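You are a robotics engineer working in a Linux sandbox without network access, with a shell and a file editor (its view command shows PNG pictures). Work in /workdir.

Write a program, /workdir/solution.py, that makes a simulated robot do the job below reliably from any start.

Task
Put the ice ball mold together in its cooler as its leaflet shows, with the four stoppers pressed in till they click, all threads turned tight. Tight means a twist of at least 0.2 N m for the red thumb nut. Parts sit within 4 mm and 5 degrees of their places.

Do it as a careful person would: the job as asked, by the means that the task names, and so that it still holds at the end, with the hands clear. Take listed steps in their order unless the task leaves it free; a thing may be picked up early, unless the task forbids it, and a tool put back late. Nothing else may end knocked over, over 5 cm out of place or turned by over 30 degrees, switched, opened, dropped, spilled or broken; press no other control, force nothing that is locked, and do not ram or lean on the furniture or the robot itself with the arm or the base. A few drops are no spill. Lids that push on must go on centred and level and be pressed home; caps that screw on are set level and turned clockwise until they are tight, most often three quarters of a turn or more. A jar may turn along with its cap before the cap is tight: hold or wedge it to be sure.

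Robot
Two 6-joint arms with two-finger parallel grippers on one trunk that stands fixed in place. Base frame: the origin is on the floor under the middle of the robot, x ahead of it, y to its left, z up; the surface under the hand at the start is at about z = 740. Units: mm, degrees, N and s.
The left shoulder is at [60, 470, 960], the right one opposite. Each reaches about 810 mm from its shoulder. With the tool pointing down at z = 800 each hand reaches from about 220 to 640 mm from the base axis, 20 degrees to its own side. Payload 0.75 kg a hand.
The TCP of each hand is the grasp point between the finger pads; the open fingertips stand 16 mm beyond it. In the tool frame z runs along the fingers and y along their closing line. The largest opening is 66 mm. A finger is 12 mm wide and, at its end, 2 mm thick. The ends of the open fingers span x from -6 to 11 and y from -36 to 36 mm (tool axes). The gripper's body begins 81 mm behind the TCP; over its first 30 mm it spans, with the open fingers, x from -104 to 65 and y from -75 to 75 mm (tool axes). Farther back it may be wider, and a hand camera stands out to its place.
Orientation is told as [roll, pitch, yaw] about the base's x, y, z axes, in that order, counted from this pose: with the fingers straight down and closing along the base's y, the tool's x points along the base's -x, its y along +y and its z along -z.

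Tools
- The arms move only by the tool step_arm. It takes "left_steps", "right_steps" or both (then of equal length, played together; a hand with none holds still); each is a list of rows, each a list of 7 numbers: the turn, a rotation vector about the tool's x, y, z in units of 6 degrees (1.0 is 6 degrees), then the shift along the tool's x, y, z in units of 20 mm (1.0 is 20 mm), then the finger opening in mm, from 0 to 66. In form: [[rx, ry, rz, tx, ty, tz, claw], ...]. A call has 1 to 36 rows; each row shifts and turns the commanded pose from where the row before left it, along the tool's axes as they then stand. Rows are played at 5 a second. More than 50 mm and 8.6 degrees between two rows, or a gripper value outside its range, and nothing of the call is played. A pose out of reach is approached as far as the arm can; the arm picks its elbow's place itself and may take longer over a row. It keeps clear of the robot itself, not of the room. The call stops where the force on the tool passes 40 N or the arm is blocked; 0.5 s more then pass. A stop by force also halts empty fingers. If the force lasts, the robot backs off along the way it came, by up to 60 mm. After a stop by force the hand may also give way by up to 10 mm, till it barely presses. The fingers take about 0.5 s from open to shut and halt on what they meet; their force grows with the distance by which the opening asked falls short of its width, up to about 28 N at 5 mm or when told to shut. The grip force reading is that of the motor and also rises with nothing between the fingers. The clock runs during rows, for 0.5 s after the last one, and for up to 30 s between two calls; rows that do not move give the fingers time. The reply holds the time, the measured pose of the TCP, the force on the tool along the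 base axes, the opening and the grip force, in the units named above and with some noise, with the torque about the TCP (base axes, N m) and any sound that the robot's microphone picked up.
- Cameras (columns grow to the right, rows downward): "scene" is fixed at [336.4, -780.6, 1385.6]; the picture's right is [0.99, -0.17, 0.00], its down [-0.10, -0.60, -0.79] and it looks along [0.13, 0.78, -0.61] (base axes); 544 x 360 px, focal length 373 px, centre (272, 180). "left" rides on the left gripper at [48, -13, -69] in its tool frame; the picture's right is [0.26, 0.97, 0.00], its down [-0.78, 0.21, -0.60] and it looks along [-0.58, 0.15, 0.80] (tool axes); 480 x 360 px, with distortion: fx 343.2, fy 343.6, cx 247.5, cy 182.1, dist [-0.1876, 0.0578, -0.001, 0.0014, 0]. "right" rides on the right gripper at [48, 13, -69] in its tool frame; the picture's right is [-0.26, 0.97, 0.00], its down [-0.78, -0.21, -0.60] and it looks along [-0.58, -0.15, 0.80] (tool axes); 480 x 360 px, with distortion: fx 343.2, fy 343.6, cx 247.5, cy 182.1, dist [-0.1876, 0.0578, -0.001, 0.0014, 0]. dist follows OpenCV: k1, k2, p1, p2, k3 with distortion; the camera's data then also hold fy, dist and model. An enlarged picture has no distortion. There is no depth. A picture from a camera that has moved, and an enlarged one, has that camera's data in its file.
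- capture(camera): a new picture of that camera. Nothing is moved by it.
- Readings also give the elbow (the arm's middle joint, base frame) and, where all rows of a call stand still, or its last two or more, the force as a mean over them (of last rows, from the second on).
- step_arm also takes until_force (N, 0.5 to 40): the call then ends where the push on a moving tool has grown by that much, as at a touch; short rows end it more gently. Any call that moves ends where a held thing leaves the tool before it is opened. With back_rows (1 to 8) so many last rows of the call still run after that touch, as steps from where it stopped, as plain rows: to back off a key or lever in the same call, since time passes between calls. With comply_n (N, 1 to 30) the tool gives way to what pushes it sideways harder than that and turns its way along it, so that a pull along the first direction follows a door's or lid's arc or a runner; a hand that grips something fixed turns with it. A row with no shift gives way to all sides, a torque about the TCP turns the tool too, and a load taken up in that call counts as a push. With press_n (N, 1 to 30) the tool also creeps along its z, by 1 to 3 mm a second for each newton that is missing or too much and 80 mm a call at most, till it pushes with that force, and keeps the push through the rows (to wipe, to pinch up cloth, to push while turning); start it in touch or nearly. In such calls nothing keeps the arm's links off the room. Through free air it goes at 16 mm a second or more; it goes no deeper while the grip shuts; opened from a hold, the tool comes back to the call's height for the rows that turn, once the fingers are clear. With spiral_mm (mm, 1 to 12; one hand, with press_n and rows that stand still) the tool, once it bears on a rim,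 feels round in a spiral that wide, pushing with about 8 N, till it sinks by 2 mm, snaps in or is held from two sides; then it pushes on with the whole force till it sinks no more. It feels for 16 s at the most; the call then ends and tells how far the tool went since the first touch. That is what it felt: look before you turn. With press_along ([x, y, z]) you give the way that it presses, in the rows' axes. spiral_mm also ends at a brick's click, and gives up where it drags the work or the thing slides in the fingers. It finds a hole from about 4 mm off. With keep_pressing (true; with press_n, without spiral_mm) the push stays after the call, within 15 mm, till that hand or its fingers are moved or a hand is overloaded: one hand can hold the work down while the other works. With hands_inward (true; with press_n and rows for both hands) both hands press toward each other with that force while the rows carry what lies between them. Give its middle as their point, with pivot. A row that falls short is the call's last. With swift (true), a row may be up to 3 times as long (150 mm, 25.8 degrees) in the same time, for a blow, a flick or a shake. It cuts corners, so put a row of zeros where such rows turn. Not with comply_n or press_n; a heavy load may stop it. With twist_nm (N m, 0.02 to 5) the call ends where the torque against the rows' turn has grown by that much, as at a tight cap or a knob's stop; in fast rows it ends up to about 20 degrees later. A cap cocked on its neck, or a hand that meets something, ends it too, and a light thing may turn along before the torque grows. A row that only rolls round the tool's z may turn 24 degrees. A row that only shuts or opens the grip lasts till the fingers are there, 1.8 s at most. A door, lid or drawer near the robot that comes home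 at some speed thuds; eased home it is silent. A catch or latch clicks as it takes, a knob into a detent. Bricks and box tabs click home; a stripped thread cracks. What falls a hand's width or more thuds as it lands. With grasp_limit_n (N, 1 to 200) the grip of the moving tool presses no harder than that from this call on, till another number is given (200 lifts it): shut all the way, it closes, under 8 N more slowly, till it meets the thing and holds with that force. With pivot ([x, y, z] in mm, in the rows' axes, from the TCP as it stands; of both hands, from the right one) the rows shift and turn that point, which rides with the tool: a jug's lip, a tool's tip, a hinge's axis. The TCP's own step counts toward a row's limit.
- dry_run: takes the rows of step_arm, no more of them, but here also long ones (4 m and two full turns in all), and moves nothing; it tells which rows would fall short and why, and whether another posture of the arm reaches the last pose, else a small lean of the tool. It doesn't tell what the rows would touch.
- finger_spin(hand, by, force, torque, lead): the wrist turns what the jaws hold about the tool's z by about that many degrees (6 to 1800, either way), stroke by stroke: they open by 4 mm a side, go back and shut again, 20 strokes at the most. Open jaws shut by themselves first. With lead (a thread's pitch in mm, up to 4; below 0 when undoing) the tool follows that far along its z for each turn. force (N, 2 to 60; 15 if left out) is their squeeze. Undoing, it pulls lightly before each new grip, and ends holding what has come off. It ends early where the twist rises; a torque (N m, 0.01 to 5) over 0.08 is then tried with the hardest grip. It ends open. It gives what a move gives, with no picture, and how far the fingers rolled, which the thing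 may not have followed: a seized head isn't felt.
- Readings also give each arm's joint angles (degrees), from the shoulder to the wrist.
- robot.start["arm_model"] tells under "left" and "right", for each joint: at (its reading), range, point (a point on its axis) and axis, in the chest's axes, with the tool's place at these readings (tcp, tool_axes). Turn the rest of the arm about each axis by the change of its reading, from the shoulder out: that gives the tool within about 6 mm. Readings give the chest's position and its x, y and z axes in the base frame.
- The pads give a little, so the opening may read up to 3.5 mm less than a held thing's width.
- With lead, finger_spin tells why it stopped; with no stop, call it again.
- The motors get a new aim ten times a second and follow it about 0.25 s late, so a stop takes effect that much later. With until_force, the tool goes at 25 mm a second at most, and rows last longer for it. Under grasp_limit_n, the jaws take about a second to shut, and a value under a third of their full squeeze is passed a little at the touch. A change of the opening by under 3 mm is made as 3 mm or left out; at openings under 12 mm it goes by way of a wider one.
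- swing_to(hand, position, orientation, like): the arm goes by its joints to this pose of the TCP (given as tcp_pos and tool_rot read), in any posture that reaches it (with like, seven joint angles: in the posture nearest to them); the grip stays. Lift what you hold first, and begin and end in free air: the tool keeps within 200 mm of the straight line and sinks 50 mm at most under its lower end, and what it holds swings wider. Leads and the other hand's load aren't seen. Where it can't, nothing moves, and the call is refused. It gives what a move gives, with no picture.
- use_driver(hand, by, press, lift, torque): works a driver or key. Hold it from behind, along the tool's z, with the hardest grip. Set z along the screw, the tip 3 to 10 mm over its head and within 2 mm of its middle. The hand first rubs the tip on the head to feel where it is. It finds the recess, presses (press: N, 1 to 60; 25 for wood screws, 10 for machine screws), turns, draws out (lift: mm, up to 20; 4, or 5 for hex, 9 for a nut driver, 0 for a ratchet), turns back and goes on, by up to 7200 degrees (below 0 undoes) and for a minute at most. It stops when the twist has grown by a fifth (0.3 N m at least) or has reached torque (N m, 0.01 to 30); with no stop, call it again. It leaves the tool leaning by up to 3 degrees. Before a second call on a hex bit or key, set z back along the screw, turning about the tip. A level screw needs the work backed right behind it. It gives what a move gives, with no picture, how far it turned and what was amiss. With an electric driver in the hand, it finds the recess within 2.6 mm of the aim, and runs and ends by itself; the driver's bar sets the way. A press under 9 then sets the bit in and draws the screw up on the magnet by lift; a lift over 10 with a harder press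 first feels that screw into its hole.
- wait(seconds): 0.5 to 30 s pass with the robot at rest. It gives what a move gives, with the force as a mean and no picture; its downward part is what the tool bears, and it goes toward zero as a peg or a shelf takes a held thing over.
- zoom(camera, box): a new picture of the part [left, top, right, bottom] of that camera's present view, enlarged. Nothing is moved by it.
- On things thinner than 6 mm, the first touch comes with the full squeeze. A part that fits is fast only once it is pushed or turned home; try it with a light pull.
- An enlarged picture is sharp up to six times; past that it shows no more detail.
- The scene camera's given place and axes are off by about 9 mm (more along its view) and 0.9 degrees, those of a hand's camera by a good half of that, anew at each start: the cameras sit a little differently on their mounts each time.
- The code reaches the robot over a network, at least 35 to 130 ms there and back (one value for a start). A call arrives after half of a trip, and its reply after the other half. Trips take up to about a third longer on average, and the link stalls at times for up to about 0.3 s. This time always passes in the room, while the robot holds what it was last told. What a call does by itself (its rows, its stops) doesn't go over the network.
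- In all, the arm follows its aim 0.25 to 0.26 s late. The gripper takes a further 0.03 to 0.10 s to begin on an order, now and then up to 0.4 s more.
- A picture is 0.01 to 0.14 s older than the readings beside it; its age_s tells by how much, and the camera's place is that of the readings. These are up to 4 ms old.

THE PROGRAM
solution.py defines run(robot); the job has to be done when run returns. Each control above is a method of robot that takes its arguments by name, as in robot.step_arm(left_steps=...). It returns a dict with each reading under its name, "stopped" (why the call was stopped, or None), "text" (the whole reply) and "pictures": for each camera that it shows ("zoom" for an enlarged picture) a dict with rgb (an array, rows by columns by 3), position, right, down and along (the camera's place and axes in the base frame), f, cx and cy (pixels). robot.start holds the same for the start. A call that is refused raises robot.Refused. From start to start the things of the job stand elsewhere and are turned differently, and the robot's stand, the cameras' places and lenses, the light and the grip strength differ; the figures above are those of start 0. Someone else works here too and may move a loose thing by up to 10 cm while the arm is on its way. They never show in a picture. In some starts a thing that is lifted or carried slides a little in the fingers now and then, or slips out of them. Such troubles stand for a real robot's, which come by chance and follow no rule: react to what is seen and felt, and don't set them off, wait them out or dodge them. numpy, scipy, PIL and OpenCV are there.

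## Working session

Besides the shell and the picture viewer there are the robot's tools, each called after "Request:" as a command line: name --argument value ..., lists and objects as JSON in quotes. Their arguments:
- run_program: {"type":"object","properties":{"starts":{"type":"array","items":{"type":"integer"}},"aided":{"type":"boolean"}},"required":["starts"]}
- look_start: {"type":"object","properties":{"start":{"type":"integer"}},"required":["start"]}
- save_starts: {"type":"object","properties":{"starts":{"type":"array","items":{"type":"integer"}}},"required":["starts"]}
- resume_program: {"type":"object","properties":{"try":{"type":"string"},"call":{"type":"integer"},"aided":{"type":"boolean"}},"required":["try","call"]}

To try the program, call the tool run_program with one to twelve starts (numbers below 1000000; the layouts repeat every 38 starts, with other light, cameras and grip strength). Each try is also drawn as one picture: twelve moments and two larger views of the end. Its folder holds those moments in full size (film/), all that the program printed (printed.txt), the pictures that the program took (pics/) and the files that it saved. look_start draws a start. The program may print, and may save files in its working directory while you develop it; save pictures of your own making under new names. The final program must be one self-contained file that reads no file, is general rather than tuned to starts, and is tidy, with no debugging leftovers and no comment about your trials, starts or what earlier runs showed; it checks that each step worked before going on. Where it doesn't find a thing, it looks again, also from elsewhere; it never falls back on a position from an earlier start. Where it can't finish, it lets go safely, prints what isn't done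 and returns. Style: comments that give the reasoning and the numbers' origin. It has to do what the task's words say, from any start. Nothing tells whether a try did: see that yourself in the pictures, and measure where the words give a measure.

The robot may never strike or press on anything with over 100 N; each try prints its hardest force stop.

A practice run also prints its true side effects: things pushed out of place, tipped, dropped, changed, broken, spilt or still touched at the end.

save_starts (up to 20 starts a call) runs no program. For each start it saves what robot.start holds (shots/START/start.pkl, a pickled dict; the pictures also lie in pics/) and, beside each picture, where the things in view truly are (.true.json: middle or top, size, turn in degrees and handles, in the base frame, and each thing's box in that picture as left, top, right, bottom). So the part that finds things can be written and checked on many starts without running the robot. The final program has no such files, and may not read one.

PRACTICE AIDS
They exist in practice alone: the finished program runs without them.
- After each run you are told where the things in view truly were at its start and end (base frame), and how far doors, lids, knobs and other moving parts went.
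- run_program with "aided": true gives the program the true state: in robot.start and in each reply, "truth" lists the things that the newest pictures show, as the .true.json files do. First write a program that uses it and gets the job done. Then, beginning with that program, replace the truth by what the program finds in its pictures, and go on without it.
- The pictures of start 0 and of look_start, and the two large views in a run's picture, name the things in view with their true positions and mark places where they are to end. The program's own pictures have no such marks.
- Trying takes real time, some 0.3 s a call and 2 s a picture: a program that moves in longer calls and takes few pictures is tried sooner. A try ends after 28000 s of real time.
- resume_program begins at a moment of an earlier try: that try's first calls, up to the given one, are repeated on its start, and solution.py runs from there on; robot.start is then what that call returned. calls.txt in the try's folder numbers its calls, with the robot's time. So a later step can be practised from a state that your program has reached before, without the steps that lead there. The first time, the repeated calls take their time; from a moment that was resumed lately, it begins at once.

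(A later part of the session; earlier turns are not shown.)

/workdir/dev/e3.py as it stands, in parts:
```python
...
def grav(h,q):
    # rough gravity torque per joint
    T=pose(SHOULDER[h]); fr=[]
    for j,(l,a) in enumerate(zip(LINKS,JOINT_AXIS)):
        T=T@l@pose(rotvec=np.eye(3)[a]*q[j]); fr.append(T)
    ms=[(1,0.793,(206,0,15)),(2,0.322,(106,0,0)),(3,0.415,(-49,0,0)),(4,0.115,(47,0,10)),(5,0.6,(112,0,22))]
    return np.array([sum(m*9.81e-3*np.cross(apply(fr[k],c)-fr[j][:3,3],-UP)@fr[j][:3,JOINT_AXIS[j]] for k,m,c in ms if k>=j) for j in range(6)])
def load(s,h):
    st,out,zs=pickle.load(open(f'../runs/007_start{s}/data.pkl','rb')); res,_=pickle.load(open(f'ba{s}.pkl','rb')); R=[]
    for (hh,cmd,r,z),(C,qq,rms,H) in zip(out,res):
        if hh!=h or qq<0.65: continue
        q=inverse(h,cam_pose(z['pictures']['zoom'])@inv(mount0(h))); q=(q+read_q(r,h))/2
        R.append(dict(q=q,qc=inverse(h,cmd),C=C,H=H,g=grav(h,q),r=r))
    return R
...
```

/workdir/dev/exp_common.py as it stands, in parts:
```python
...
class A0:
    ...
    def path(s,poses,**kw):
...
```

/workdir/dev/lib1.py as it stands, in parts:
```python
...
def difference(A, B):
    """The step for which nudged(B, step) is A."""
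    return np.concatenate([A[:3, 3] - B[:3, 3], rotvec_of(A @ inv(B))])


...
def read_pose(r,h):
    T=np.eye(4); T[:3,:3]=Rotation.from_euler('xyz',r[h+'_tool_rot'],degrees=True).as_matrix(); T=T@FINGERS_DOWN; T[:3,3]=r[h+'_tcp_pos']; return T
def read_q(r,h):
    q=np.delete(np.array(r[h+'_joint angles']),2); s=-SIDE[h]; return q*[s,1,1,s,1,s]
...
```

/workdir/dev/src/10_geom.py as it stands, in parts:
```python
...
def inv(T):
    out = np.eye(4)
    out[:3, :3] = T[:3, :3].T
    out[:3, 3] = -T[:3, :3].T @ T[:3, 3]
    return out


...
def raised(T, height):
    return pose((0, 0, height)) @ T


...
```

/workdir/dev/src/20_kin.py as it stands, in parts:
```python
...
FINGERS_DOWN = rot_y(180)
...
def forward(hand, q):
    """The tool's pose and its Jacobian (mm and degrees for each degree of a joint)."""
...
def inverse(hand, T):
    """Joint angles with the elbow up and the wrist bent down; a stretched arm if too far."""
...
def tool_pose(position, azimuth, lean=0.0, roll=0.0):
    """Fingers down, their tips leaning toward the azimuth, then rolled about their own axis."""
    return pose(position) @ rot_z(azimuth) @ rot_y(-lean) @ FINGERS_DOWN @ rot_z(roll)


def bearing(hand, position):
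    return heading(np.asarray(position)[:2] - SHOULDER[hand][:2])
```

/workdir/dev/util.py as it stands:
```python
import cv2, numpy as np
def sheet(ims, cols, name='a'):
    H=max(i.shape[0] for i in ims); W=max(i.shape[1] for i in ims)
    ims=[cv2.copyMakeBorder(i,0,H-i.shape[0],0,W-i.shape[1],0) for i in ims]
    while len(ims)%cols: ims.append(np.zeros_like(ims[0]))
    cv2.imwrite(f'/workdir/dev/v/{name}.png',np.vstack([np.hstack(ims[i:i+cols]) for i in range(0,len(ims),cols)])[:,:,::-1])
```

View /workdir/dev/v/c0.png

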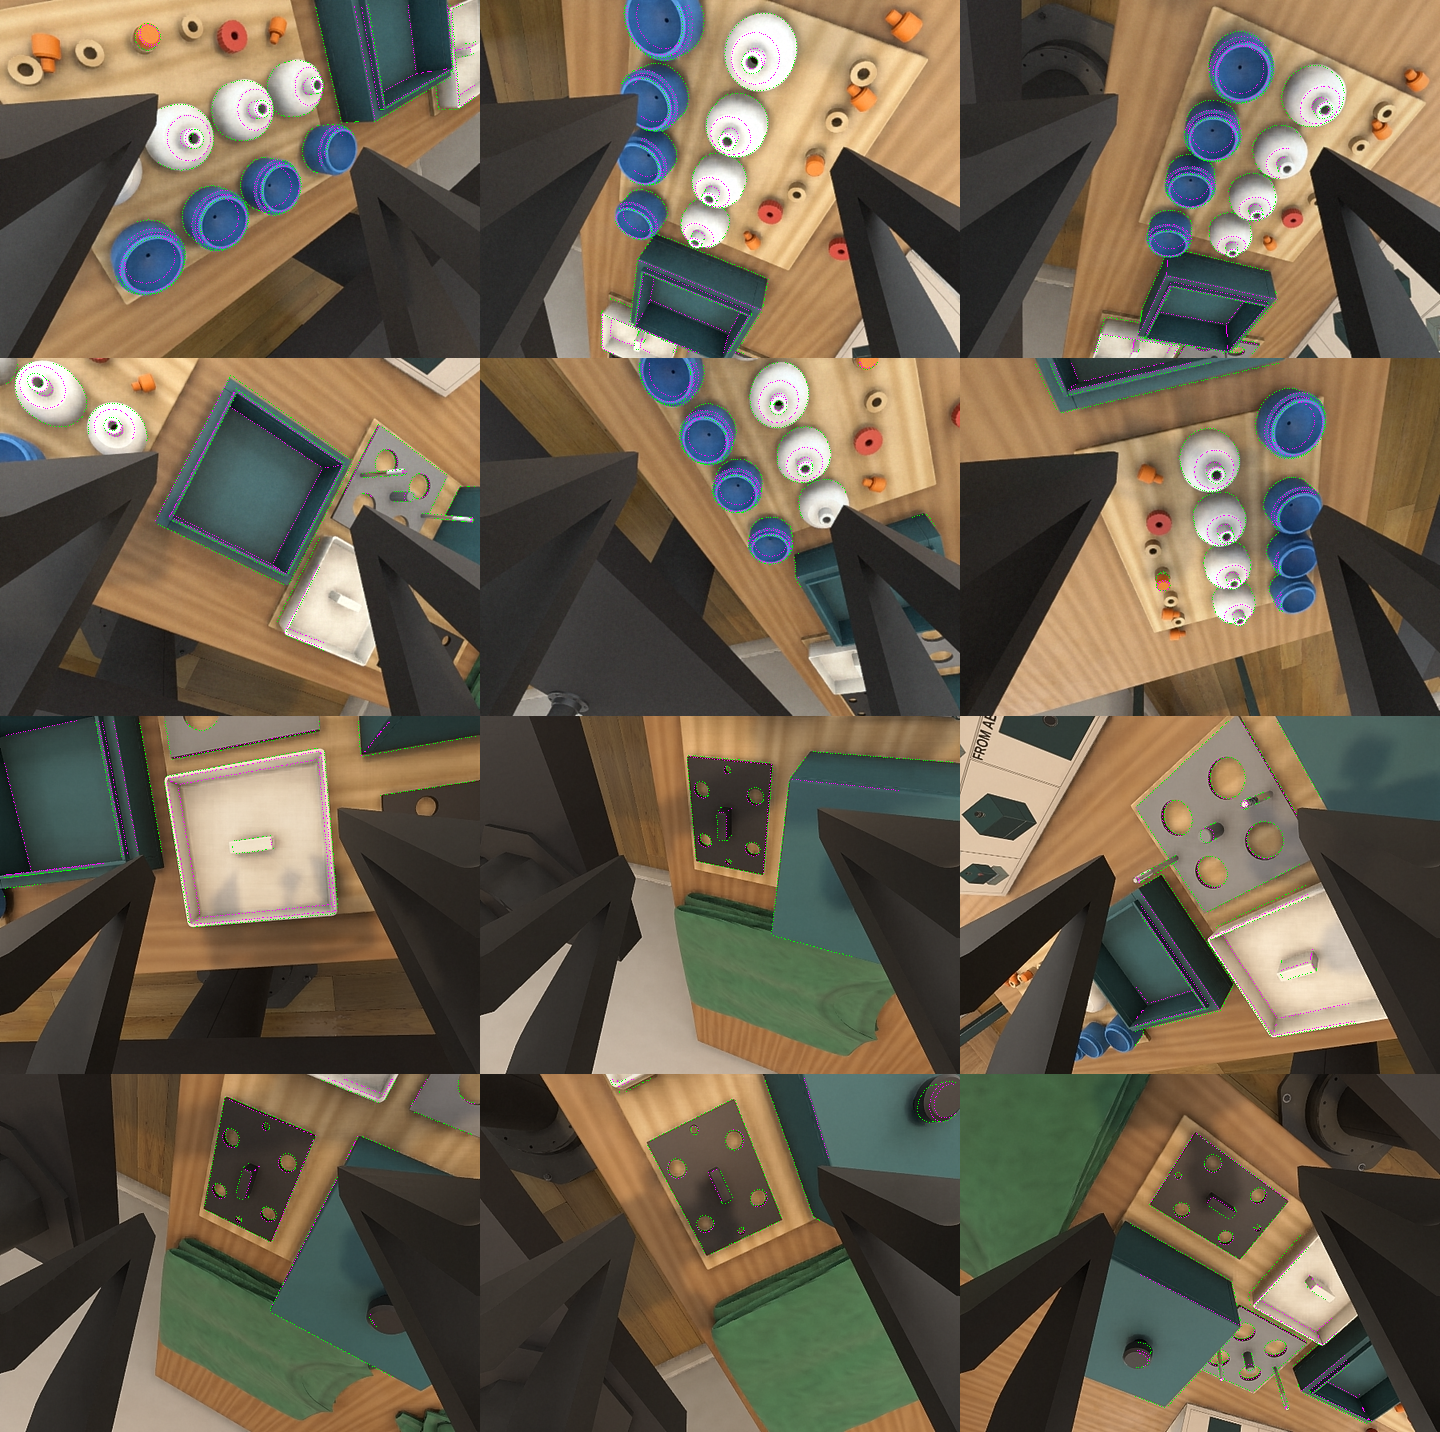

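```bash
cd /workdir; ls runs/002_start1 runs/002_start1/pics runs/004_start10/pics runs/005_start1/pics | head -120; cat shots/1/pics/000_scene.true.json | head -c 2500
```

```text
runs/002_start1:
pics

runs/002_start1/pics:
000_left.json
000_left.png
000_right.json
000_right.png
000_scene.json
000_scene.png

runs/004_start10/pics:
000_left.json
000_left.png
000_right.json
000_right.png
000_scene.json
000_scene.png
001_zoom.json
001_zoom.png
002_zoom.json
002_zoom.png
003_zoom.json
003_zoom.png
004_zoom.json
004_zoom.png
005_zoom.json
005_zoom.png
006_zoom.json
006_zoom.png
007_zoom.json
007_zoom.png
008_zoom.json
008_zoom.png
009_zoom.json
009_zoom.png
010_zoom.json
010_zoom.png
011_zoom.json
011_zoom.png

runs/005_start1/pics:
000_left.json
000_left.png
000_right.json
000_right.png
000_scene.json
000_scene.png
073_scene.json
073_scene.png
074_left.json
074_left.png
077_scene.json
077_scene.png
078_left.json
078_left.png
081_scene.json
081_scene.png
082_left.json
082_left.png
085_scene.json
085_scene.png
086_left.json
086_left.png
{"time_s": 0.0, "things": [{"name": "mold cooler", "centre": [427.0, 87.0, 768.0], "size": [170.0, 170.0, 56.0], "yaw": -89.0, "tilt": 0, "foot_top_z": [740.0, 796.0], "box": [244, 182, 327, 245]}, {"name": "water pan", "centre": [386.0, -117.0, 763.0], "size": [142.0, 142.0, 30.0], "yaw": -89.0, "tilt": 0, "foot_top_z": [748.0, 778.0], "box": [295, 158, 355, 198]}, {"name": "mold carrier", "centre": [550.0, -114.0, 789.0], "size": [142.0, 142.0, 82.0], "yaw": -89.0, "tilt": 0, "foot_top_z": [748.0, 830.0], "box": [244, 139, 304, 185]}, {"name": "blue mold cup", "centre": [388.0, 430.0, 766.0], "size": [56.0, 56.0, 36.0], "yaw": -89.0, "tilt": 0, "foot_top_z": [748.0, 784.0], "box": [230, 289, 256, 317]}, {"name": "white mold dome", "centre":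 [468.0, 431.0, 770.0], "size": [56.0, 56.0, 45.0], "yaw": -89.0, "tilt": 0, "foot_top_z": [748.0, 793.0], "box": [197, 281, 223, 308]}, {"name": "blue mold cup", "centre": [389.0, 363.0, 766.0], "size": [56.0, 56.0, 36.0], "yaw": -89.0, "tilt": 0, "foot_top_z": [748.0, 784.0], "box": [243, 269, 268, 295]}, {"name": "white mold dome", "centre": [469.0, 364.0, 770.0], "size": [56.0, 56.0, 45.0], "yaw": -89.0, "tilt": 0, "foot_top_z": [748.0, 793.0], "box": [212, 261, 237, 287]}, {"name": "blue mold cup", "centre": [390.0, 296.0, 766.0], "size": [56.0, 56.0, 36.0], "yaw": -89.0, "tilt": 0, "foot_top_z": [748.0, 784.0], "box": [256, 250, 280, 275]}, {"name": "white mold dome", "centre": [470.0, 297.0, 770.0], "size": [56.0, 56.0, 45.0], "yaw": -89.0, "tilt": 0, "foot_top_z": [748.0, 793.0], "box": [225, 244, 249, 268]}, {"name": "blue mold cup", "centre": [392.0, 229.0, 766.0], "size": [56.0, 56.0, 36.0], "yaw": -89.0, "tilt": 0, "foot_top_z": [748.0, 784.0], "box": [267, 234, 290, 257]}, {"name": "white mold dome", "centre": [472.0, 230.0, 770.0], "size": [56.0, 56.0, 45.0], "yaw": -89.0, "tilt": 0, "foot_top_z": [748.0, 793.0], "box": [237, 227, 260, 251]}, {"name": "clamp plate", "centre": [369.0, -307.0, 761.0], "size": [140.0, 100.0, 26.0], "yaw": -89.0, "tilt": 0, "foot_top_z": [748.0, 774.0], "box": [327, 140, 368, 167]}, {"name": "cooler hood", "centre": [541.0, -304.0, 808.0], "size": [170.0, 170.0, 120.0], "yaw": -89.0, "tilt": 0, "foot_top_z": [748.0, 868.0], "box": [266, 105, 328, 160]}, {"name": "orange stopper", "centre": [548.0, 444.0, 761.0], "size": [16.0, 16.0, 23.0], "yaw": -89.0, "tilt": 0, "foot_top_z": [750.0, 773.0], "box": [171, 281, 179, 290]}, {"name": "orange stopper", "centre": [549.0, 402.0, 7
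```

```bash
cd /workdir/dev; python -c "
from util import *
import glob
ims=[cv2.imread(f)[:,:,::-1] for f in sorted(glob.glob('../runs/004_start10/pics/*zoom.png'))]
sheet(ims,3,'a')"
```

```text
(no output)
```

View /workdir/dev/v/a.png

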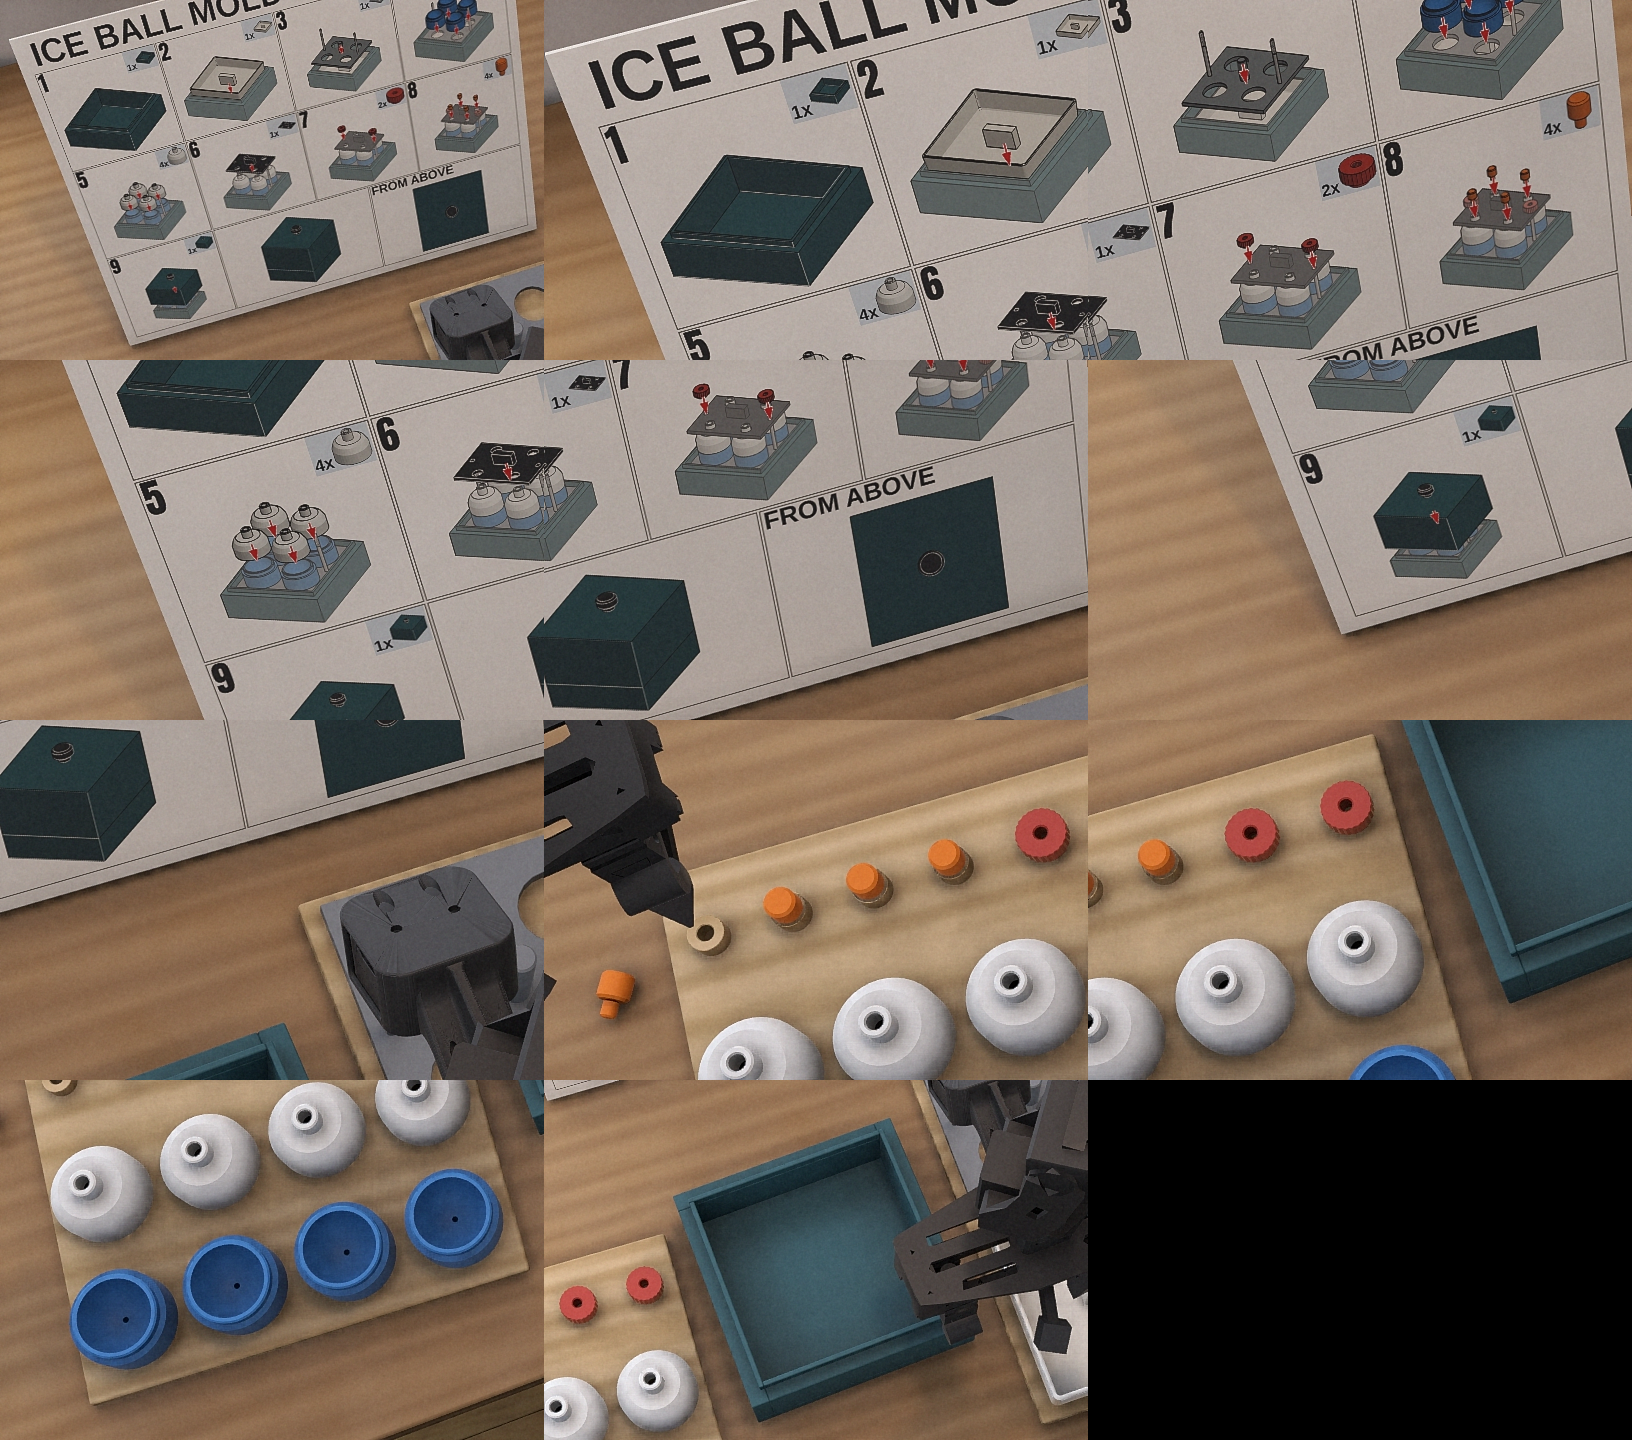

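```bash
cd /workdir/dev; export OMP_NUM_THREADS=1 OPENBLAS_NUM_THREADS=1; ls ../runs/007_start0 ../runs/007_start0/pics | head -30; ls ../runs/007_start0/pics | wc -l; du -sh ../runs/*; df -h /workdir | tail -1; cat > t.py <<'E'
from lib1 import *
st,out,zs=pickle.load(open('../runs/007_start0/data.pkl','rb'))
sc=st['pictures']['scene']; print({k:v for k,v in sc.items() if k!='rgb'})
for n,z in zs[:2]: print({k:v for k,v in z['pictures']['zoom'].items() if k!='rgb'}, z['text'][:300])
print({k:v for k,v in out[3][3]['pictures']['zoom'].items() if k!='rgb'})
print({k:v for k,v in st['pictures']['left'].items() if k!='rgb'})
print({k:v for k,v in out[3][2].items() if k not in('truth','text')})
for s in range(38):
    import json
    T=json.load(open(f'../shots/{s}/pics/000_scene.true.json'))['things']
    g=lambda n:[t for t in T if t['name'].endswith(n)]
    print(s,' | '.join('%s %d %d %d'%(n[:3],*g(n)[0]['centre'][:2],g(n)[0]['yaw']) for n in('cooler','pan','carrier','plate','hood') if g(n)))
E
python t.py
```

```text
../runs/007_start0:
calls.txt
data.pkl
film
film.png
pics
printed.txt
solution.py

../runs/007_start0/pics:
000_left.json
000_left.png
000_right.json
000_right.png
000_scene.json
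000_scene.png
004_zoom.json
004_zoom.png
008_zoom.json
008_zoom.png
011_zoom.json
011_zoom.png
015_zoom.json
015_zoom.png
021_zoom.json
021_zoom.png
024_zoom.json
024_zoom.png
026_zoom.json
026_zoom.png
280
776K	../runs/002_start1
12M	../runs/004_start10
7.1M	../runs/005_start1
33M	../runs/006_start0
33M	../runs/006_start22
110M	../runs/007_start0
107M	../runs/007_start1
111M	../runs/007_start34
110M	../runs/007_start8
/dev/vda        252G  2.1G   80G   3% /
{'position': array([ 336.4, -780.6, 1385.6]), 'right': array([ 0.99, -0.17,  0.  ]), 'down': array([-0.1 , -0.6 , -0.79]), 'along': array([ 0.13,  0.78, -0.61]), 'f': 372.6, 'cx': 272.0, 'cy': 180.0, 'age_s': 0.115}
{'position': array([ 336.4, -780.6, 1385.6]), 'right': array([ 0.99, -0.17,  0.  ]), 'down': array([-0.1 , -0.6 , -0.79]), 'along': array([ 0.13,  0.78, -0.61]), 'f': 1548.5, 'cx': 312.9, 'cy': 190.8, 'age_s': 0.109} 4.16 times; it has an f, cx and cy of its own
{'position': array([ 336.4, -780.6, 1385.6]), 'right': array([ 0.99, -0.17,  0.  ]), 'down': array([-0.1 , -0.6 , -0.79]), 'along': array([ 0.13,  0.78, -0.61]), 'f': 1576.2, 'cx': 397.4, 'cy': -31.3, 'age_s': 0.096} 4.23 times; it has an f, cx and cy of its own
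{'position': array([368.3, 438.8, 987.1]), 'right': array([-0.43, -0.78,  0.45]), 'down': array([-0.88,  0.48,  0.01]), 'along': array([-0.23, -0.39, -0.89]), 'f': 295.2, 'cx': 249.6, 'cy': 180.6, 'age_s': 0.09}
{'position': array([ 315. ,  193.7, 1123.7]), 'right': array([-0.25,  0.97,  0.01]), 'down': array([0.78, 0.2 , 0.59]), 'along': array([ 0.57,  0.16, -0.81]), 'f': 343.2, 'cx': 247.5, 'cy': 182.1, 'fy': 343.6, 'dist': array([-0.19,  0.06, -0.  ,  0.  ,  0.  ]), 'model': 'radial', 'age_s': 0.089}
{'stopped': None, 't': 38.8, 'left_tcp_pos': [350.5, 404.9, 910.0], 'left_tool_rot': [22.6, 38.4, 153.4], 'left_ft_force': [1.1, 0.6, 1.5], 'left_mean force': [0.8, 0.1, 2.74], 'left_ft_torque': [-0.04, 0.03, -0.13], 'left_finger_gap': 66.1, 'left_grasp_force': 0.0, 'left_joint angles': [-13.9, -8.3, 0.0, 143.0, 60.1, 50.1, 88.9], 'left_elbow': [74.9, 474.0, 1264.9], 'right_tcp_pos': [329.0, -478.3, 1076.2], 'right_tool_rot': [0.8, 0.4, -0.2], 'right_ft_force': [9.4, -0.6, 5.5], 'right_mean force': [8.92, 0.06, 5.53], 'right_ft_torque': [-0.03, 0.36, 0.03], 'right_finger_gap': 66.1, 'right_grasp_force': 0.1, 'right_joint angles': [-2.4, -16.7, 0.0, 104.5, 0.8, 92.7, -2.2], 'right_elbow': [31.0, -468.8, 1264.1], "left joints allow a turn about the tool's z of": [260.0, -80.0], 'chest position': [-0.2, 0.1, 960.0], 'chest axes': [[1.0, 0.0, 0.0], [0.0, 1.0, 0.0], [0.0, 0.0, 1.0]], 'pictures': {}}
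0 coo 448 29 -91 | pan 373 -158 -90 | car 537 -159 -90 | pla 351 -348 -90 | hoo 523 -349 -90
1 coo 427 87 -89 | pan 386 -117 -89 | car 550 -114 -89 | pla 369 -307 -89 | hoo 541 -304 -89
2 coo 499 33 168 | pan 473 -175 -90 | car 637 -175 -90 | pla 447 -328 7 | hoo 625 -365 -90
3 coo 582 -66 -91 | pan 434 -266 -90 | car 598 -267 -90 | pla 378 -440 -65 | hoo 585 -457 -90
4 coo 527 16 -89 | pan 475 -173 -90 | car 639 -172 -90 | pla 456 -363 -90 | hoo 628 -362 -90
5 coo 517 89 -5 | pan 361 -114 -87 | car 524 -104 -87 | pla 335 -277 162 | hoo 523 -294 -87
6 coo 544 95 -92 | pan 434 -102 -91 | car 598 -105 -91 | pla 392 -286 -80 | hoo 583 -294 -91
7 coo 531 29 170 | pan 382 -170 -90 | car 546 -170 -90 | pla 361 -360 -90 | hoo 533 -360 -90
8 coo 461 -64 -92 | pan 377 -256 -92 | car 537 -275 -90 | pla 353 -465 -90 | hoo 525 -465 -90
9 coo 505 30 -90 | pan 385 -166 -69 | car 576 -182 -102 | pla 403 -365 -90 | hoo 575 -365 -90
10 coo 468 35 -89 | pan 383 -156 -91 | car 547 -159 -91 | pla 351 -303 10 | hoo 531 -349 -91
11 coo 464 93 -7 | pan 388 -121 -89 | car 552 -118 -89 | pla 372 -312 -89 | hoo 544 -308 -89
12 coo 469 77 -87 | pan 405 -115 -89 | car 569 -111 -89 | pla 390 -306 -89 | hoo 562 -301 -89
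13 coo 629 82 12 | pan 479 -120 -89 | car 643 -118 -89 | pla 441 -298 -169 | hoo 617 -291 -89
14 coo 455 -20 -90 | pan 358 -208 -88 | car 532 -206 102 | pla 343 -398 -88 | hoo 515 -393 -88
15 coo 557 -73 -91 | pan 378 -285 170 | car 551 -252 -179 | pla 403 -465 -90 | hoo 575 -465 -90
16 coo 500 -35 -90 | pan 362 -221 -91 | car 526 -223 -91 | pla 340 -411 -91 | hoo 512 -413 -91
17 coo 412 -18 4 | pan 345 -215 -84 | car 524 -220 -89 | pla 343 -413 -89 | hoo 515 -410 -89
18 coo 443 139 -102 | pan 352 -60 -90 | car 516 -58 -90 | pla 333 -250 -90 | hoo 505 -249 -90
19 coo 407 32 168 | pan 343 -181 -77 | car 546 -165 -90 | pla 363 -356 -90 | hoo 535 -355 -90
20 coo 523 42 89 | pan 402 -153 95 | car 608 -144 -88 | pla 405 -350 -168 | hoo 605 -334 -88
21 coo 441 -12 -91 | pan 346 -212 -89 | car 510 -208 -89 | pla 330 -402 -89 | hoo 502 -398 -89
22 coo 521 36 -92 | pan 416 -155 99 | car 595 -167 -90 | pla 401 -308 -179 | hoo 582 -357 -90
23 coo 526 31 167 | pan 423 -175 -90 | car 587 -175 -90 | pla 403 -365 -90 | hoo 575 -365 -90
24 coo 542 146 -92 | pan 429 -59 -92 | car 602 -44 -82 | pla 404 -248 -92 | hoo 576 -253 -92
25 coo 452 124 -100 | pan 431 -70 -90 | car 595 -70 -90 | pla 372 -252 87 | hoo 584 -260 -90
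26 coo 552 118 176 | pan 423 -75 -90 | car 587 -75 -90 | pla 394 -240 -178 | hoo 575 -265 -90
27 coo 474 33 -92 | pan 403 -158 -80 | car 598 -167 -89 | pla 371 -344 89 | hoo 588 -357 -89
28 coo 550 -14 84 | pan 415 -208 -91 | car 579 -212 -91 | pla 391 -398 -91 | hoo 563 -401 -91
29 coo 448 21 -84 | pan 423 -175 -90 | car 587 -175 -90 | pla 360 -345 105 | hoo 575 -365 -90
30 coo 463 82 -103 | pan 415 -119 -90 | car 579 -119 -90 | pla 395 -309 -90 | hoo 567 -309 -90
31 coo 592 110 5 | pan 394 -41 -158 | car 587 -75 -90 | pla 403 -265 -90 | hoo 575 -265 -90
32 coo 455 30 -90 | pan 347 -160 -90 | car 511 -160 -90 | pla 330 -318 2 | hoo 499 -350 -90
33 coo 505 -70 -90 | pan 406 -253 -90 | car 570 -252 -90 | pla 388 -444 -90 | hoo 560 -442 -90
34 coo 473 -28 -87 | pan 343 -248 88 | car 563 -216 -91 | pla 376 -404 -91 | hoo 548 -406 -91
35 coo 405 -16 -98 | pan 373 -225 -90 | car 537 -225 -90 | pla 353 -415 -90 | hoo 525 -415 -90
36 coo 508 -36 88 | pan 384 -227 -172 | car 587 -225 -90 | pla 403 -415 -90 | hoo 575 -415 -90
37 coo 440 -25 -175 | pan 376 -227 -11 | car 577 -217 -89 | pla 396 -411 -89 | hoo 568 -407 -89
```

```bash
cd /workdir/dev; cat > x1.py <<'E'
def run(robot):
    import os,socket
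    print(os.getcwd(),socket.gethostname(),os.path.exists('/workdir/dev/D.json'),os.cpu_count())
    rng=np.random.default_rng(1); out=[]; h='left'; a=A0(robot,h); db=np.array([0.12,0.6,0.37,0.14,0.16,0.2])
    def log(tag,r): out.append((tag,inverse(h,a.cmd),{k:v for k,v in r.items() if k not in('truth','pictures')}))
    def joints(tag,qs,rest=0): log(tag,a.path([forward(h,q)[0] for q in qs],rest=rest))
    for p,lean in (((400,120,880),0),((480,30,870),25)):
        T=tool_pose(p,bearing(h,p),lean,30)
        r=robot.swing_to(hand=h,position=list(map(float,p)),orientation=list(map(float,Rotation.from_matrix((T@inv(FINGERS_DOWN))[:3,:3]).as_euler('xyz',degrees=True))))
        a.cmd=T; log('swing',r); print(r['text'][:200]); q0=inverse(h,T)
        for k in range(12):
            s=rng.choice([-1,1],6); q=q0+rng.normal(0,0.2,6)
            joints('stroke',[q-s*(db+0.4),q-s*(db+0.4),q+s*db*0.5,q+s*db]); log('w',robot.wait(seconds=0.5)); log('w',robot.wait(seconds=1))
        for k in range(24):
            d=rng.normal(0,0.15,6); q=q+d; joints('small',[q+np.sign(d)*db],rest=2)
        for dz in [30,20]+list(range(17,-14,-3)):
            log('down',a.path([raised(T,dz)],rest=1))
    pickle.dump(out,open('data.pkl','wb'))
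E
cat src/10_geom.py src/20_kin.py exp_common.py x1.py > ../solution.py; (for i in 1 2 3; do sleep 25; top -bn1 | head -12 | tail -6; done > /tmp/top.txt 2>&1 &)
```

```text
(no output)
```

Request:
run_program --starts '[1,8]'

```text
start 1: the program ran to its end; ended at 192 s after 148 calls; force stops 0; side effects: none; picture: runs/008_start1/film.png
truly, at the start (base frame, mm): mold cooler middle [427.0, 87.0, 768.0], turned -89.0 degrees; water pan middle [386.0, -117.0, 763.0], turned -89.0 degrees; mold carrier middle [550.0, -114.0, 789.0], turned -89.0 degrees; blue mold cup middle [388.0, 430.0, 766.0], turned -89.0 degrees; white mold dome middle [468.0, 431.0, 770.0], turned -89.0 degrees; blue mold cup middle [389.0, 363.0, 766.0], turned -89.0 degrees; white mold dome middle [469.0, 364.0, 770.0], turned -89.0 degrees; blue mold cup middle [390.0, 296.0, 766.0], turned -89.0 degrees; white mold dome middle [470.0, 297.0, 770.0], turned -89.0 degrees; blue mold cup middle [392.0, 229.0, 766.0], turned -89.0 degrees; white mold dome middle [472.0, 230.0, 770.0], turned -89.0 degrees; clamp plate middle [369.0, -307.0, 761.0], turned -89.0 degrees; cooler hood middle [541.0, -304.0, 808.0], turned -89.0 degrees; orange stopper middle [548.0, 444.0, 761.0], turned -89.0 degrees; orange stopper middle [549.0, 402.0, 761.0], turned -89.0 degrees; orange stopper middle [549.0, 360.0, 761.0], turned -89.0 degrees
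truly, at the end (base frame, mm): mold cooler middle [427.0, 87.0, 768.0], turned -89.0 degrees; water pan middle [386.0, -117.0, 763.0], turned -89.0 degrees; mold carrier middle [550.0, -114.0, 789.0], turned -89.0 degrees; blue mold cup middle [388.0, 430.0, 766.0], turned -89.0 degrees; white mold dome middle [468.0, 431.0, 770.0], turned -89.0 degrees; blue mold cup middle [389.0, 363.0, 766.0], turned -89.0 degrees; white mold dome middle [469.0, 364.0, 770.0], turned -89.0 degrees; blue mold cup middle [390.0, 296.0, 766.0], turned -89.0 degrees; white mold dome middle [470.0, 297.0, 770.0], turned -89.0 degrees; blue mold cup middle [392.0, 229.0, 766.0], turned -89.0 degrees; white mold dome middle [472.0, 230.0, 770.0], turned -89.0 degrees; clamp plate middle [369.0, -307.0, 761.0], turned -89.0 degrees; cooler hood middle [541.0, -304.0, 808.0], turned -89.0 degrees; orange stopper middle [548.0, 444.0, 761.0], turned -89.0 degrees; orange stopper middle [549.0, 402.0, 761.0], turned -89.0 degrees; orange stopper middle [549.0, 360.0, 761.0], turned -89.0 degrees
/workdir/runs/008_start1 vm True 2
t: 1.5
left_tcp_pos: [395.8, 123.4, 874.4]
left_tool_rot: [-0.5, 1.0, -75.7]
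left_ft_force: [-8.6, 8.8, 0.7]
left_ft_torque: [0.15, 0.12, 0.03]
left_finger_gap: 65.9
left_grasp_force: 0.0
left_joint a
t: 97.4
left_tcp_pos: [476.5, 35.3, 860.0]
left_tool_rot: [12.2, -20.0, -78.4]
left_ft_force: [-9.0, 9.6, 1.9]
left_ft_torque: [0.1, 0.21, 0.05]
left_finger_gap: 65.9
left_grasp_force: 0.1
left_joint

start 8: the program ran to its end; ended at 183 s after 148 calls; force stops 0; side effects: none; picture: runs/008_start8/film.png
truly, at the start (base frame, mm): mold cooler middle [461.0, -64.0, 768.0], turned -92.0 degrees; water pan middle [377.0, -256.0, 763.0], turned -92.0 degrees; mold carrier middle [537.0, -275.0, 789.0], turned -90.0 degrees; blue mold cup middle [386.0, 292.0, 766.0], turned -93.0 degrees; white mold dome middle [466.0, 288.0, 770.0], turned -93.0 degrees; blue mold cup middle [383.0, 225.0, 766.0], turned -93.0 degrees; white mold dome middle [463.0, 221.0, 770.0], turned -93.0 degrees; blue mold cup middle [380.0, 158.0, 766.0], turned -93.0 degrees; white mold dome middle [460.0, 154.0, 770.0], turned -93.0 degrees; blue mold cup middle [377.0, 91.0, 766.0], turned -93.0 degrees; white mold dome middle [457.0, 87.0, 770.0], turned -93.0 degrees; clamp plate middle [353.0, -465.0, 761.0], turned -90.0 degrees; cooler hood middle [525.0, -465.0, 808.0], turned -90.0 degrees; orange stopper middle [546.0, 296.0, 761.0], turned -93.0 degrees; orange stopper middle [544.0, 254.0, 761.0], turned -93.0 degrees; orange stopper middle [542.0, 213.0, 761.0], turned -93.0 degrees
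truly, at the end (base frame, mm): mold cooler middle [409.0, -41.0, 768.0], turned -93.0 degrees; water pan middle [377.0, -256.0, 763.0], turned -92.0 degrees; mold carrier middle [537.0, -275.0, 789.0], turned -90.0 degrees; blue mold cup middle [386.0, 292.0, 766.0], turned -93.0 degrees; white mold dome middle [466.0, 288.0, 770.0], turned -93.0 degrees; blue mold cup middle [383.0, 225.0, 766.0], turned -93.0 degrees; white mold dome middle [463.0, 221.0, 770.0], turned -93.0 degrees; blue mold cup middle [380.0, 158.0, 766.0], turned -93.0 degrees; white mold dome middle [460.0, 154.0, 770.0], turned -93.0 degrees; blue mold cup middle [377.0, 91.0, 766.0], turned -93.0 degrees; white mold dome middle [457.0, 87.0, 770.0], turned -93.0 degrees; clamp plate middle [353.0, -465.0, 761.0], turned -90.0 degrees; cooler hood middle [525.0, -465.0, 808.0], turned -90.0 degrees; orange stopper middle [546.0, 296.0, 761.0], turned -93.0 degrees; orange stopper middle [544.0, 254.0, 761.0], turned -93.0 degrees; orange stopper middle [542.0, 213.0, 761.0], turned -93.0 degrees
/workdir/runs/008_start8 vm True 2
t: 1.8
left_tcp_pos: [401.1, 122.0, 877.2]
left_tool_rot: [-0.3, 0.5, -75.3]
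left_ft_force: [2.8, -1.2, 4.2]
left_ft_torque: [0.21, 0.14, -0.01]
left_finger_gap: 65.9
left_grasp_force: 0.0
left_joint 
t: 93.3
left_tcp_pos: [476.5, 35.9, 859.2]
left_tool_rot: [12.3, -20.0, -78.4]
left_ft_force: [-8.9, 11.4, 2.0]
left_ft_torque: [0.07, 0.2, 0.03]
left_finger_gap: 65.9
left_grasp_force: 0.1
left_joint
```

```bash
cd /workdir/dev; export OMP_NUM_THREADS=1 OPENBLAS_NUM_THREADS=1; head -8 /tmp/top.txt; cat > t.py <<'E'
from lib1 import *
from e3 import grav
def q_of(r,h='left'):
    q=read_q(r,h); T,J=forward(h,q); w=np.array([1/.1]*3+[1/.05]*3)**2
    return q+np.linalg.solve(J.T@(J*w[:,None])+np.eye(6)/0.03**2,J.T@(w*difference(read_pose(r,h),T)))
for s in (1,8):
    out=pickle.load(open(f'../runs/008_start{s}/data.pkl','rb'))
    A=np.array([o[1] for o in out]); Q=np.array([q_of(o[2]) for o in out]); G=np.array([grav('left',q) for q in Q])
    print('wls',np.mean([difference(read_pose(o[2],'left'),forward('left',read_q(o[2],'left'))[0]) for o in out],0),np.std([difference(read_pose(o[2],'left'),forward('left',read_q(o[2],'left'))[0]) for o in out],0))
    if s==1:
        for i in list(range(0,13))+list(range(37,74)): print(out[i][0],'dA',A[i]-A[i-1],'dQ',Q[i]-Q[i-1],'lag',A[i]-Q[i])
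        print(G[0],G[-1])
E
python t.py
```

```text
  PID USER      PR  NI    VIRT    RES    SHR S  %CPU  %MEM     TIME+ COMMAND
    1 root      10 -10   65072  12796   9952 S   0.0   0.3   0:14.19 process_a+
    2 root      20   0       0      0      0 S   0.0   0.0   0:00.00 kthreadd
    3 root      20   0       0      0      0 S   0.0   0.0   0:00.00 pool_work+
    4 root       0 -20       0      0      0 I   0.0   0.0   0:00.00 kworker/R+
    5 root       0 -20       0      0      0 I   0.0   0.0   0:00.00 kworker/R+
  PID USER      PR  NI    VIRT    RES    SHR S  %CPU  %MEM     TIME+ COMMAND
    1 root      10 -10   67960  14972   9952 S   0.0   0.4   0:14.38 process_a+
wls [ 0.12  0.03  0.07 -0.05 -0.01  0.05] [0.3  0.28 0.32 0.05 0.05 0.05]
swing dA [  0.5  -10.17   9.84   0.    25.33   0.  ] dQ [  0.43 -10.38  10.59   0.05  25.    -0.39] lag [ 0.08 -0.13 -0.93 -0.01 -0.05  0.2 ]
stroke dA [-0.38  0.78  0.46  0.03 -0.04 -0.13] dQ [-0.08  0.82 -0.07 -0.02 -0.28  0.48] lag [-0.22 -0.17 -0.4   0.04  0.18 -0.4 ]
w dA [0. 0. 0. 0. 0. 0.] dQ [ 0.    0.03 -0.02 -0.    0.01  0.  ] lag [-0.22 -0.2  -0.38  0.04  0.17 -0.4 ]
w dA [0. 0. 0. 0. 0. 0.] dQ [0. 0. 0. 0. 0. 0.] lag [-0.22 -0.2  -0.38  0.04  0.17 -0.4 ]
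stroke dA [ 0.11 -1.41 -0.19  0.23  0.21  0.27] dQ [ 0.2   0.16 -0.62 -0.1   0.14 -0.29] lag [-0.31 -1.77  0.05  0.37  0.24  0.16]
w dA [0. 0. 0. 0. 0. 0.] dQ [-0.08 -0.01 -0.   -0.    0.11  0.01] lag [-0.23 -1.77  0.06  0.37  0.13  0.15]
w dA [0. 0. 0. 0. 0. 0.] dQ [0. 0. 0. 0. 0. 0.] lag [-0.23 -1.77  0.06  0.37  0.13  0.15]
stroke dA [ 0.33  0.29  0.3  -0.94 -0.71  0.02] dQ [ 0.03  0.28  0.27 -0.43 -0.21  0.19] lag [ 0.07 -1.75  0.09 -0.15 -0.36 -0.02]
w dA [0. 0. 0. 0. 0. 0.] dQ [0. 0. 0. 0. 0. 0.] lag [ 0.07 -1.75  0.09 -0.15 -0.36 -0.02]
w dA [0. 0. 0. 0. 0. 0.] dQ [0. 0. 0. 0. 0. 0.] lag [ 0.07 -1.75  0.09 -0.15 -0.36 -0.02]
stroke dA [ 0.03  0.16 -0.42  0.47  0.79  0.16] dQ [-0.13  0.19 -0.38  0.72  0.72 -0.1 ] lag [ 0.24 -1.78  0.04 -0.4  -0.29  0.24]
w dA [0. 0. 0. 0. 0. 0.] dQ [0. 0. 0. 0. 0. 0.] lag [ 0.24 -1.78  0.04 -0.4  -0.29  0.24]
w dA [0. 0. 0. 0. 0. 0.] dQ [0. 0. 0. 0. 0. 0.] lag [ 0.24 -1.78  0.04 -0.4  -0.29  0.24]
small dA [-0.23  0.26 -0.76 -0.38  0.34 -0.03] dQ [-0.1  -0.    0.   -0.29  0.01 -0.1 ] lag [-0.25 -0.2  -1.09 -0.12  0.5   0.1 ]
small dA [ 0.37  0.01  0.74 -0.11  0.07 -0.16] dQ [-0.03  0.17 -0.   -0.03  0.4  -0.01] lag [ 0.15 -0.37 -0.34 -0.2   0.18 -0.05]
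small dA [ 0.1   0.23 -0.97 -0.37  0.09  0.78] dQ [ 0.11  0.24 -0.34 -0.5   0.05  0.8 ] lag [ 0.14 -0.38 -0.98 -0.07  0.22 -0.06]
small dA [-0.39 -1.39  0.83 -0.13 -0.4  -0.45] dQ [-0.03 -0.04  0.12 -0.11 -0.26 -0.4 ] lag [-0.22 -1.72 -0.27 -0.08  0.09 -0.12]
small dA [ 0.32 -0.06  0.04 -0.03 -0.13 -0.05] dQ [ 0.01  0.03 -0.05  0.    0.03  0.  ] lag [ 0.1  -1.81 -0.18 -0.11 -0.07 -0.17]
small dA [-0.38  1.2  -0.91 -0.16  0.54 -0.01] dQ [-0.07  0.   -0.56 -0.2   0.56 -0.1 ] lag [-0.21 -0.61 -0.52 -0.07 -0.08 -0.08]
small dA [-0.01  0.08 -0.06 -0.03  0.06  0.44] dQ [-0.05  0.   -0.    0.03  0.01  0.01] lag [-0.17 -0.54 -0.58 -0.13 -0.02  0.36]
small dA [-0.17  0.13 -0.09 -0.16 -0.46 -0.46] dQ [-0.3   0.11 -0.19 -0.21 -0.5  -0.3 ] lag [-0.04 -0.53 -0.48 -0.08  0.02  0.2 ]
small dA [ 0.48 -1.38  0.76 -0.32 -0.    0.53] dQ [ 0.33  0.01  0.15 -0.49  0.03  0.5 ] lag [ 0.11 -1.91  0.13  0.09 -0.01  0.23]
small dA [-0.28 -0.09  0.03  0.39  0.42  0.3 ] dQ [ 0.01 -0.03  0.46  0.37 -0.01  0.49] lag [-0.18 -1.98 -0.29  0.11  0.42  0.04]
small dA [ 0.27 -0.09 -0.76 -0.29  0.02 -0.4 ] dQ [ 0.   -0.04 -0.28  0.02  0.24 -0.3 ] lag [ 0.09 -2.03 -0.77 -0.2   0.2  -0.07]
small dA [ 0.03 -0.25  0.86 -0.09 -0.5   0.5 ] dQ [-0.03 -0.22  0.16 -0.31 -0.22  0.1 ] lag [ 0.14 -2.06 -0.07  0.02 -0.07  0.33]
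small dA [ 0.2   1.27  0.02 -0.14  0.75  0.13] dQ [ 0.12  0.    0.2  -0.09  0.6   0.31] lag [ 0.22 -0.79 -0.25 -0.03  0.08  0.15]
small dA [-0.41 -1.32  0.01 -0.23  0.03 -0.47] dQ [-0.   -0.05  0.   -0.17  0.27  0.01] lag [-0.19 -2.05 -0.24 -0.08 -0.17 -0.33]
small dA [ 0.42  1.34 -1.15  0.29 -0.56  0.57] dQ [ 0.07  0.02 -0.85 -0.02 -0.36  0.17] lag [ 0.16 -0.73 -0.54  0.22 -0.36  0.07]
small dA [ 0.03  0.08 -0.16  0.27  0.62 -0.56] dQ [ 0.01 -0.01 -0.01  0.5  -0.   -0.49] lag [ 0.17 -0.64 -0.69 -0.01  0.26 -0.  ]
small dA [ 0.06 -1.3  -0.   -0.47  0.28 -0.15] dQ [-0.01  0.01 -0.   -0.12  0.4  -0.12] lag [ 0.24 -1.95 -0.69 -0.36  0.15 -0.03]
small dA [-0.28  1.28 -0.1  -0.04 -0.4  -0.02] dQ [-0.02 -0.04  0.07 -0.19 -0.51 -0.08] lag [-0.03 -0.63 -0.85 -0.2   0.25  0.03]
small dA [-0.18 -1.27 -0.03 -0.05  0.33 -0.04] dQ [-0.08  0.03 -0.1  -0.11  0.49 -0.01] lag [-0.13 -1.92 -0.78 -0.15  0.1   0.01]
small dA [ 0.35 -0.05 -0.02 -0.1  -0.4  -0.19] dQ [ 0.01 -0.09  0.01 -0.   -0.19 -0.1 ] lag [ 0.22 -1.88 -0.81 -0.25 -0.11 -0.09]
small dA [ 0.08 -0.17 -0.11  0.33  0.38 -0.06] dQ [ 0.13 -0.09 -0.   -0.01 -0.   -0.02] lag [ 0.17 -1.96 -0.92  0.1   0.27 -0.13]
small dA [-0.54  1.26  0.78 -0.49  0.12 -0.11] dQ [-0.33 -0.04  0.4  -0.17  0.1  -0.27] lag [-0.04 -0.66 -0.54 -0.22  0.28  0.03]
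small dA [-0.17  0.01 -0.77  0.31 -0.56  0.67] dQ [-0.18  0.02 -0.28  0.18 -0.18  0.29] lag [-0.04 -0.66 -1.03 -0.09 -0.1   0.41]
small dA [-0.09 -1.43  0.83 -0.33  0.37 -0.45] dQ [-0.05 -0.18  0.09 -0.11  0.06 -0.  ] lag [-0.07 -1.92 -0.28 -0.32  0.21 -0.04]
down dA [ 0.38 -0.85 -2.3   1.95  3.74  0.05] dQ [ 0.12 -0.97 -1.71  1.42  3.83 -0.  ] lag [ 0.18 -1.8  -0.88  0.21  0.11  0.02]
down dA [ 0.    0.59  0.99 -0.   -1.58  0.  ] dQ [-0.01  0.    0.19 -0.01 -1.21  0.  ] lag [ 0.19 -1.21 -0.07  0.21 -0.26  0.02]
down dA [ 0.    0.19  0.28 -0.   -0.47 -0.  ] dQ [ 0.02 -0.    0.37  0.02 -0.52  0.01] lag [ 0.17 -1.02 -0.16  0.19 -0.21  0.01]
down dA [ 0.    0.19  0.28 -0.   -0.47  0.  ] dQ [-0.   -0.03  0.36 -0.01 -0.47  0.  ] lag [ 0.17 -0.8  -0.24  0.21 -0.21  0.01]
down dA [ 0.    0.2   0.27 -0.   -0.46  0.  ] dQ [ 0.02 -0.02  0.18  0.01 -0.51  0.  ] lag [ 0.15 -0.58 -0.15  0.19 -0.16  0.01]
down dA [ 0.    0.2   0.26 -0.   -0.46  0.  ] dQ [ 0.    0.08  0.05 -0.   -0.27  0.  ] lag [ 0.15 -0.46  0.07  0.2  -0.35  0.01]
down dA [ 0.    0.2   0.26 -0.   -0.46 -0.  ] dQ [ 0.02  0.04  0.29 -0.01 -0.42  0.01] lag [ 0.14 -0.3   0.04  0.2  -0.39  0.  ]
down dA [ 0.    0.21  0.25 -0.   -0.46  0.  ] dQ [-0.01  0.19  0.33  0.02 -0.57 -0.  ] lag [ 0.14 -0.28 -0.05  0.18 -0.27  0.  ]
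down dA [ 0.    0.21  0.24 -0.   -0.46  0.  ] dQ [-0.03  0.26  0.15 -0.01 -0.42 -0.01] lag [ 0.17 -0.32  0.05  0.2  -0.31  0.01]
down dA [ 0.    0.22  0.24 -0.   -0.45  0.  ] dQ [ 0.02  0.33  0.2   0.01 -0.52  0.01] lag [ 0.15 -0.44  0.08  0.19 -0.25  0.  ]
down dA [ 0.    0.22  0.23 -0.   -0.45  0.  ] dQ [ 0.01  0.29  0.16 -0.02 -0.42  0.  ] lag [ 0.14 -0.5   0.16  0.2  -0.28 -0.  ]
down dA [ 0.    0.22  0.22 -0.   -0.45  0.  ] dQ [-0.    0.03  0.55 -0.   -0.58  0.  ] lag [ 0.15 -0.31 -0.17  0.21 -0.15 -0.  ]
down dA [ 0.    0.23  0.22 -0.   -0.45  0.  ] dQ [-0.02  0.46 -0.02  0.01 -0.29 -0.01] lag [ 0.17 -0.55  0.07  0.19 -0.3   0.01]
[ 0.    7.29  3.33  0.06  0.11 -0.  ] [0.   8.32 3.63 0.06 0.4  0.03]
wls [-0.01 -0.07  0.06 -0.04 -0.01  0.04] [0.27 0.25 0.37 0.05 0.05 0.06]
```

```bash
cd /workdir/dev; export OMP_NUM_THREADS=1 OPENBLAS_NUM_THREADS=1; python -c "import matplotlib; print(matplotlib.__version__)"; cat >> util.py <<'E'
def plot(series,size=(400,400),title='',lines=True):
    im=np.full((size[1],size[0],3),255,np.uint8); P=np.vstack([np.column_stack(s) for s in series]); lo,hi=P.min(0),P.max(0)
    for s,c in zip(series,[(255,0,0),(0,0,255),(0,150,0),(200,0,200),(0,0,0),(255,140,0)]*9):
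        p=((np.column_stack(s)-lo)/(hi-lo+1e-9)*(np.array(size)-40)+20); p[:,1]=size[1]-p[:,1]; p=p.astype(np.int32)
        if lines: cv2.polylines(im,[p],False,(190,190,190),1)
        for u in p: cv2.circle(im,tuple(map(int,u)),2,c,-1)
    cv2.putText(im,'%s x %.2f..%.2f y %.2f..%.2f'%(title,lo[0],hi[0],lo[1],hi[1]),(3,12),0,0.4,(0,0,0)); return im
E
cat > t.py <<'E'
from lib1 import *
from util import *
def q_of(r,h='left'):
    q=read_q(r,h); T,J=forward(h,q); w=np.array([1/.1]*3+[1/.05]*3)**2
    return q+np.linalg.solve(J.T@(J*w[:,None])+np.eye(6)/0.03**2,J.T@(w*difference(read_pose(r,h),T)))
ims=[]
for s in (1,8):
    out=pickle.load(open(f'../runs/008_start{s}/data.pkl','rb'))
    A=np.array([o[1] for o in out]); Q=np.array([q_of(o[2]) for o in out])
    for j in range(6): ims.append(plot([(A[k,j],Q[k,j]) for k in (slice(3,37,3),slice(36,61))],(330,330),str(j)))
sheet(ims,4)
E
python t.py
```

```text
Traceback (most recent call last):
  File "<string>", line 1, in <module>
    import matplotlib; print(matplotlib.__version__)
    ^^^^^^^^^^^^^^^^^
ModuleNotFoundError: No module named 'matplotlib'
```

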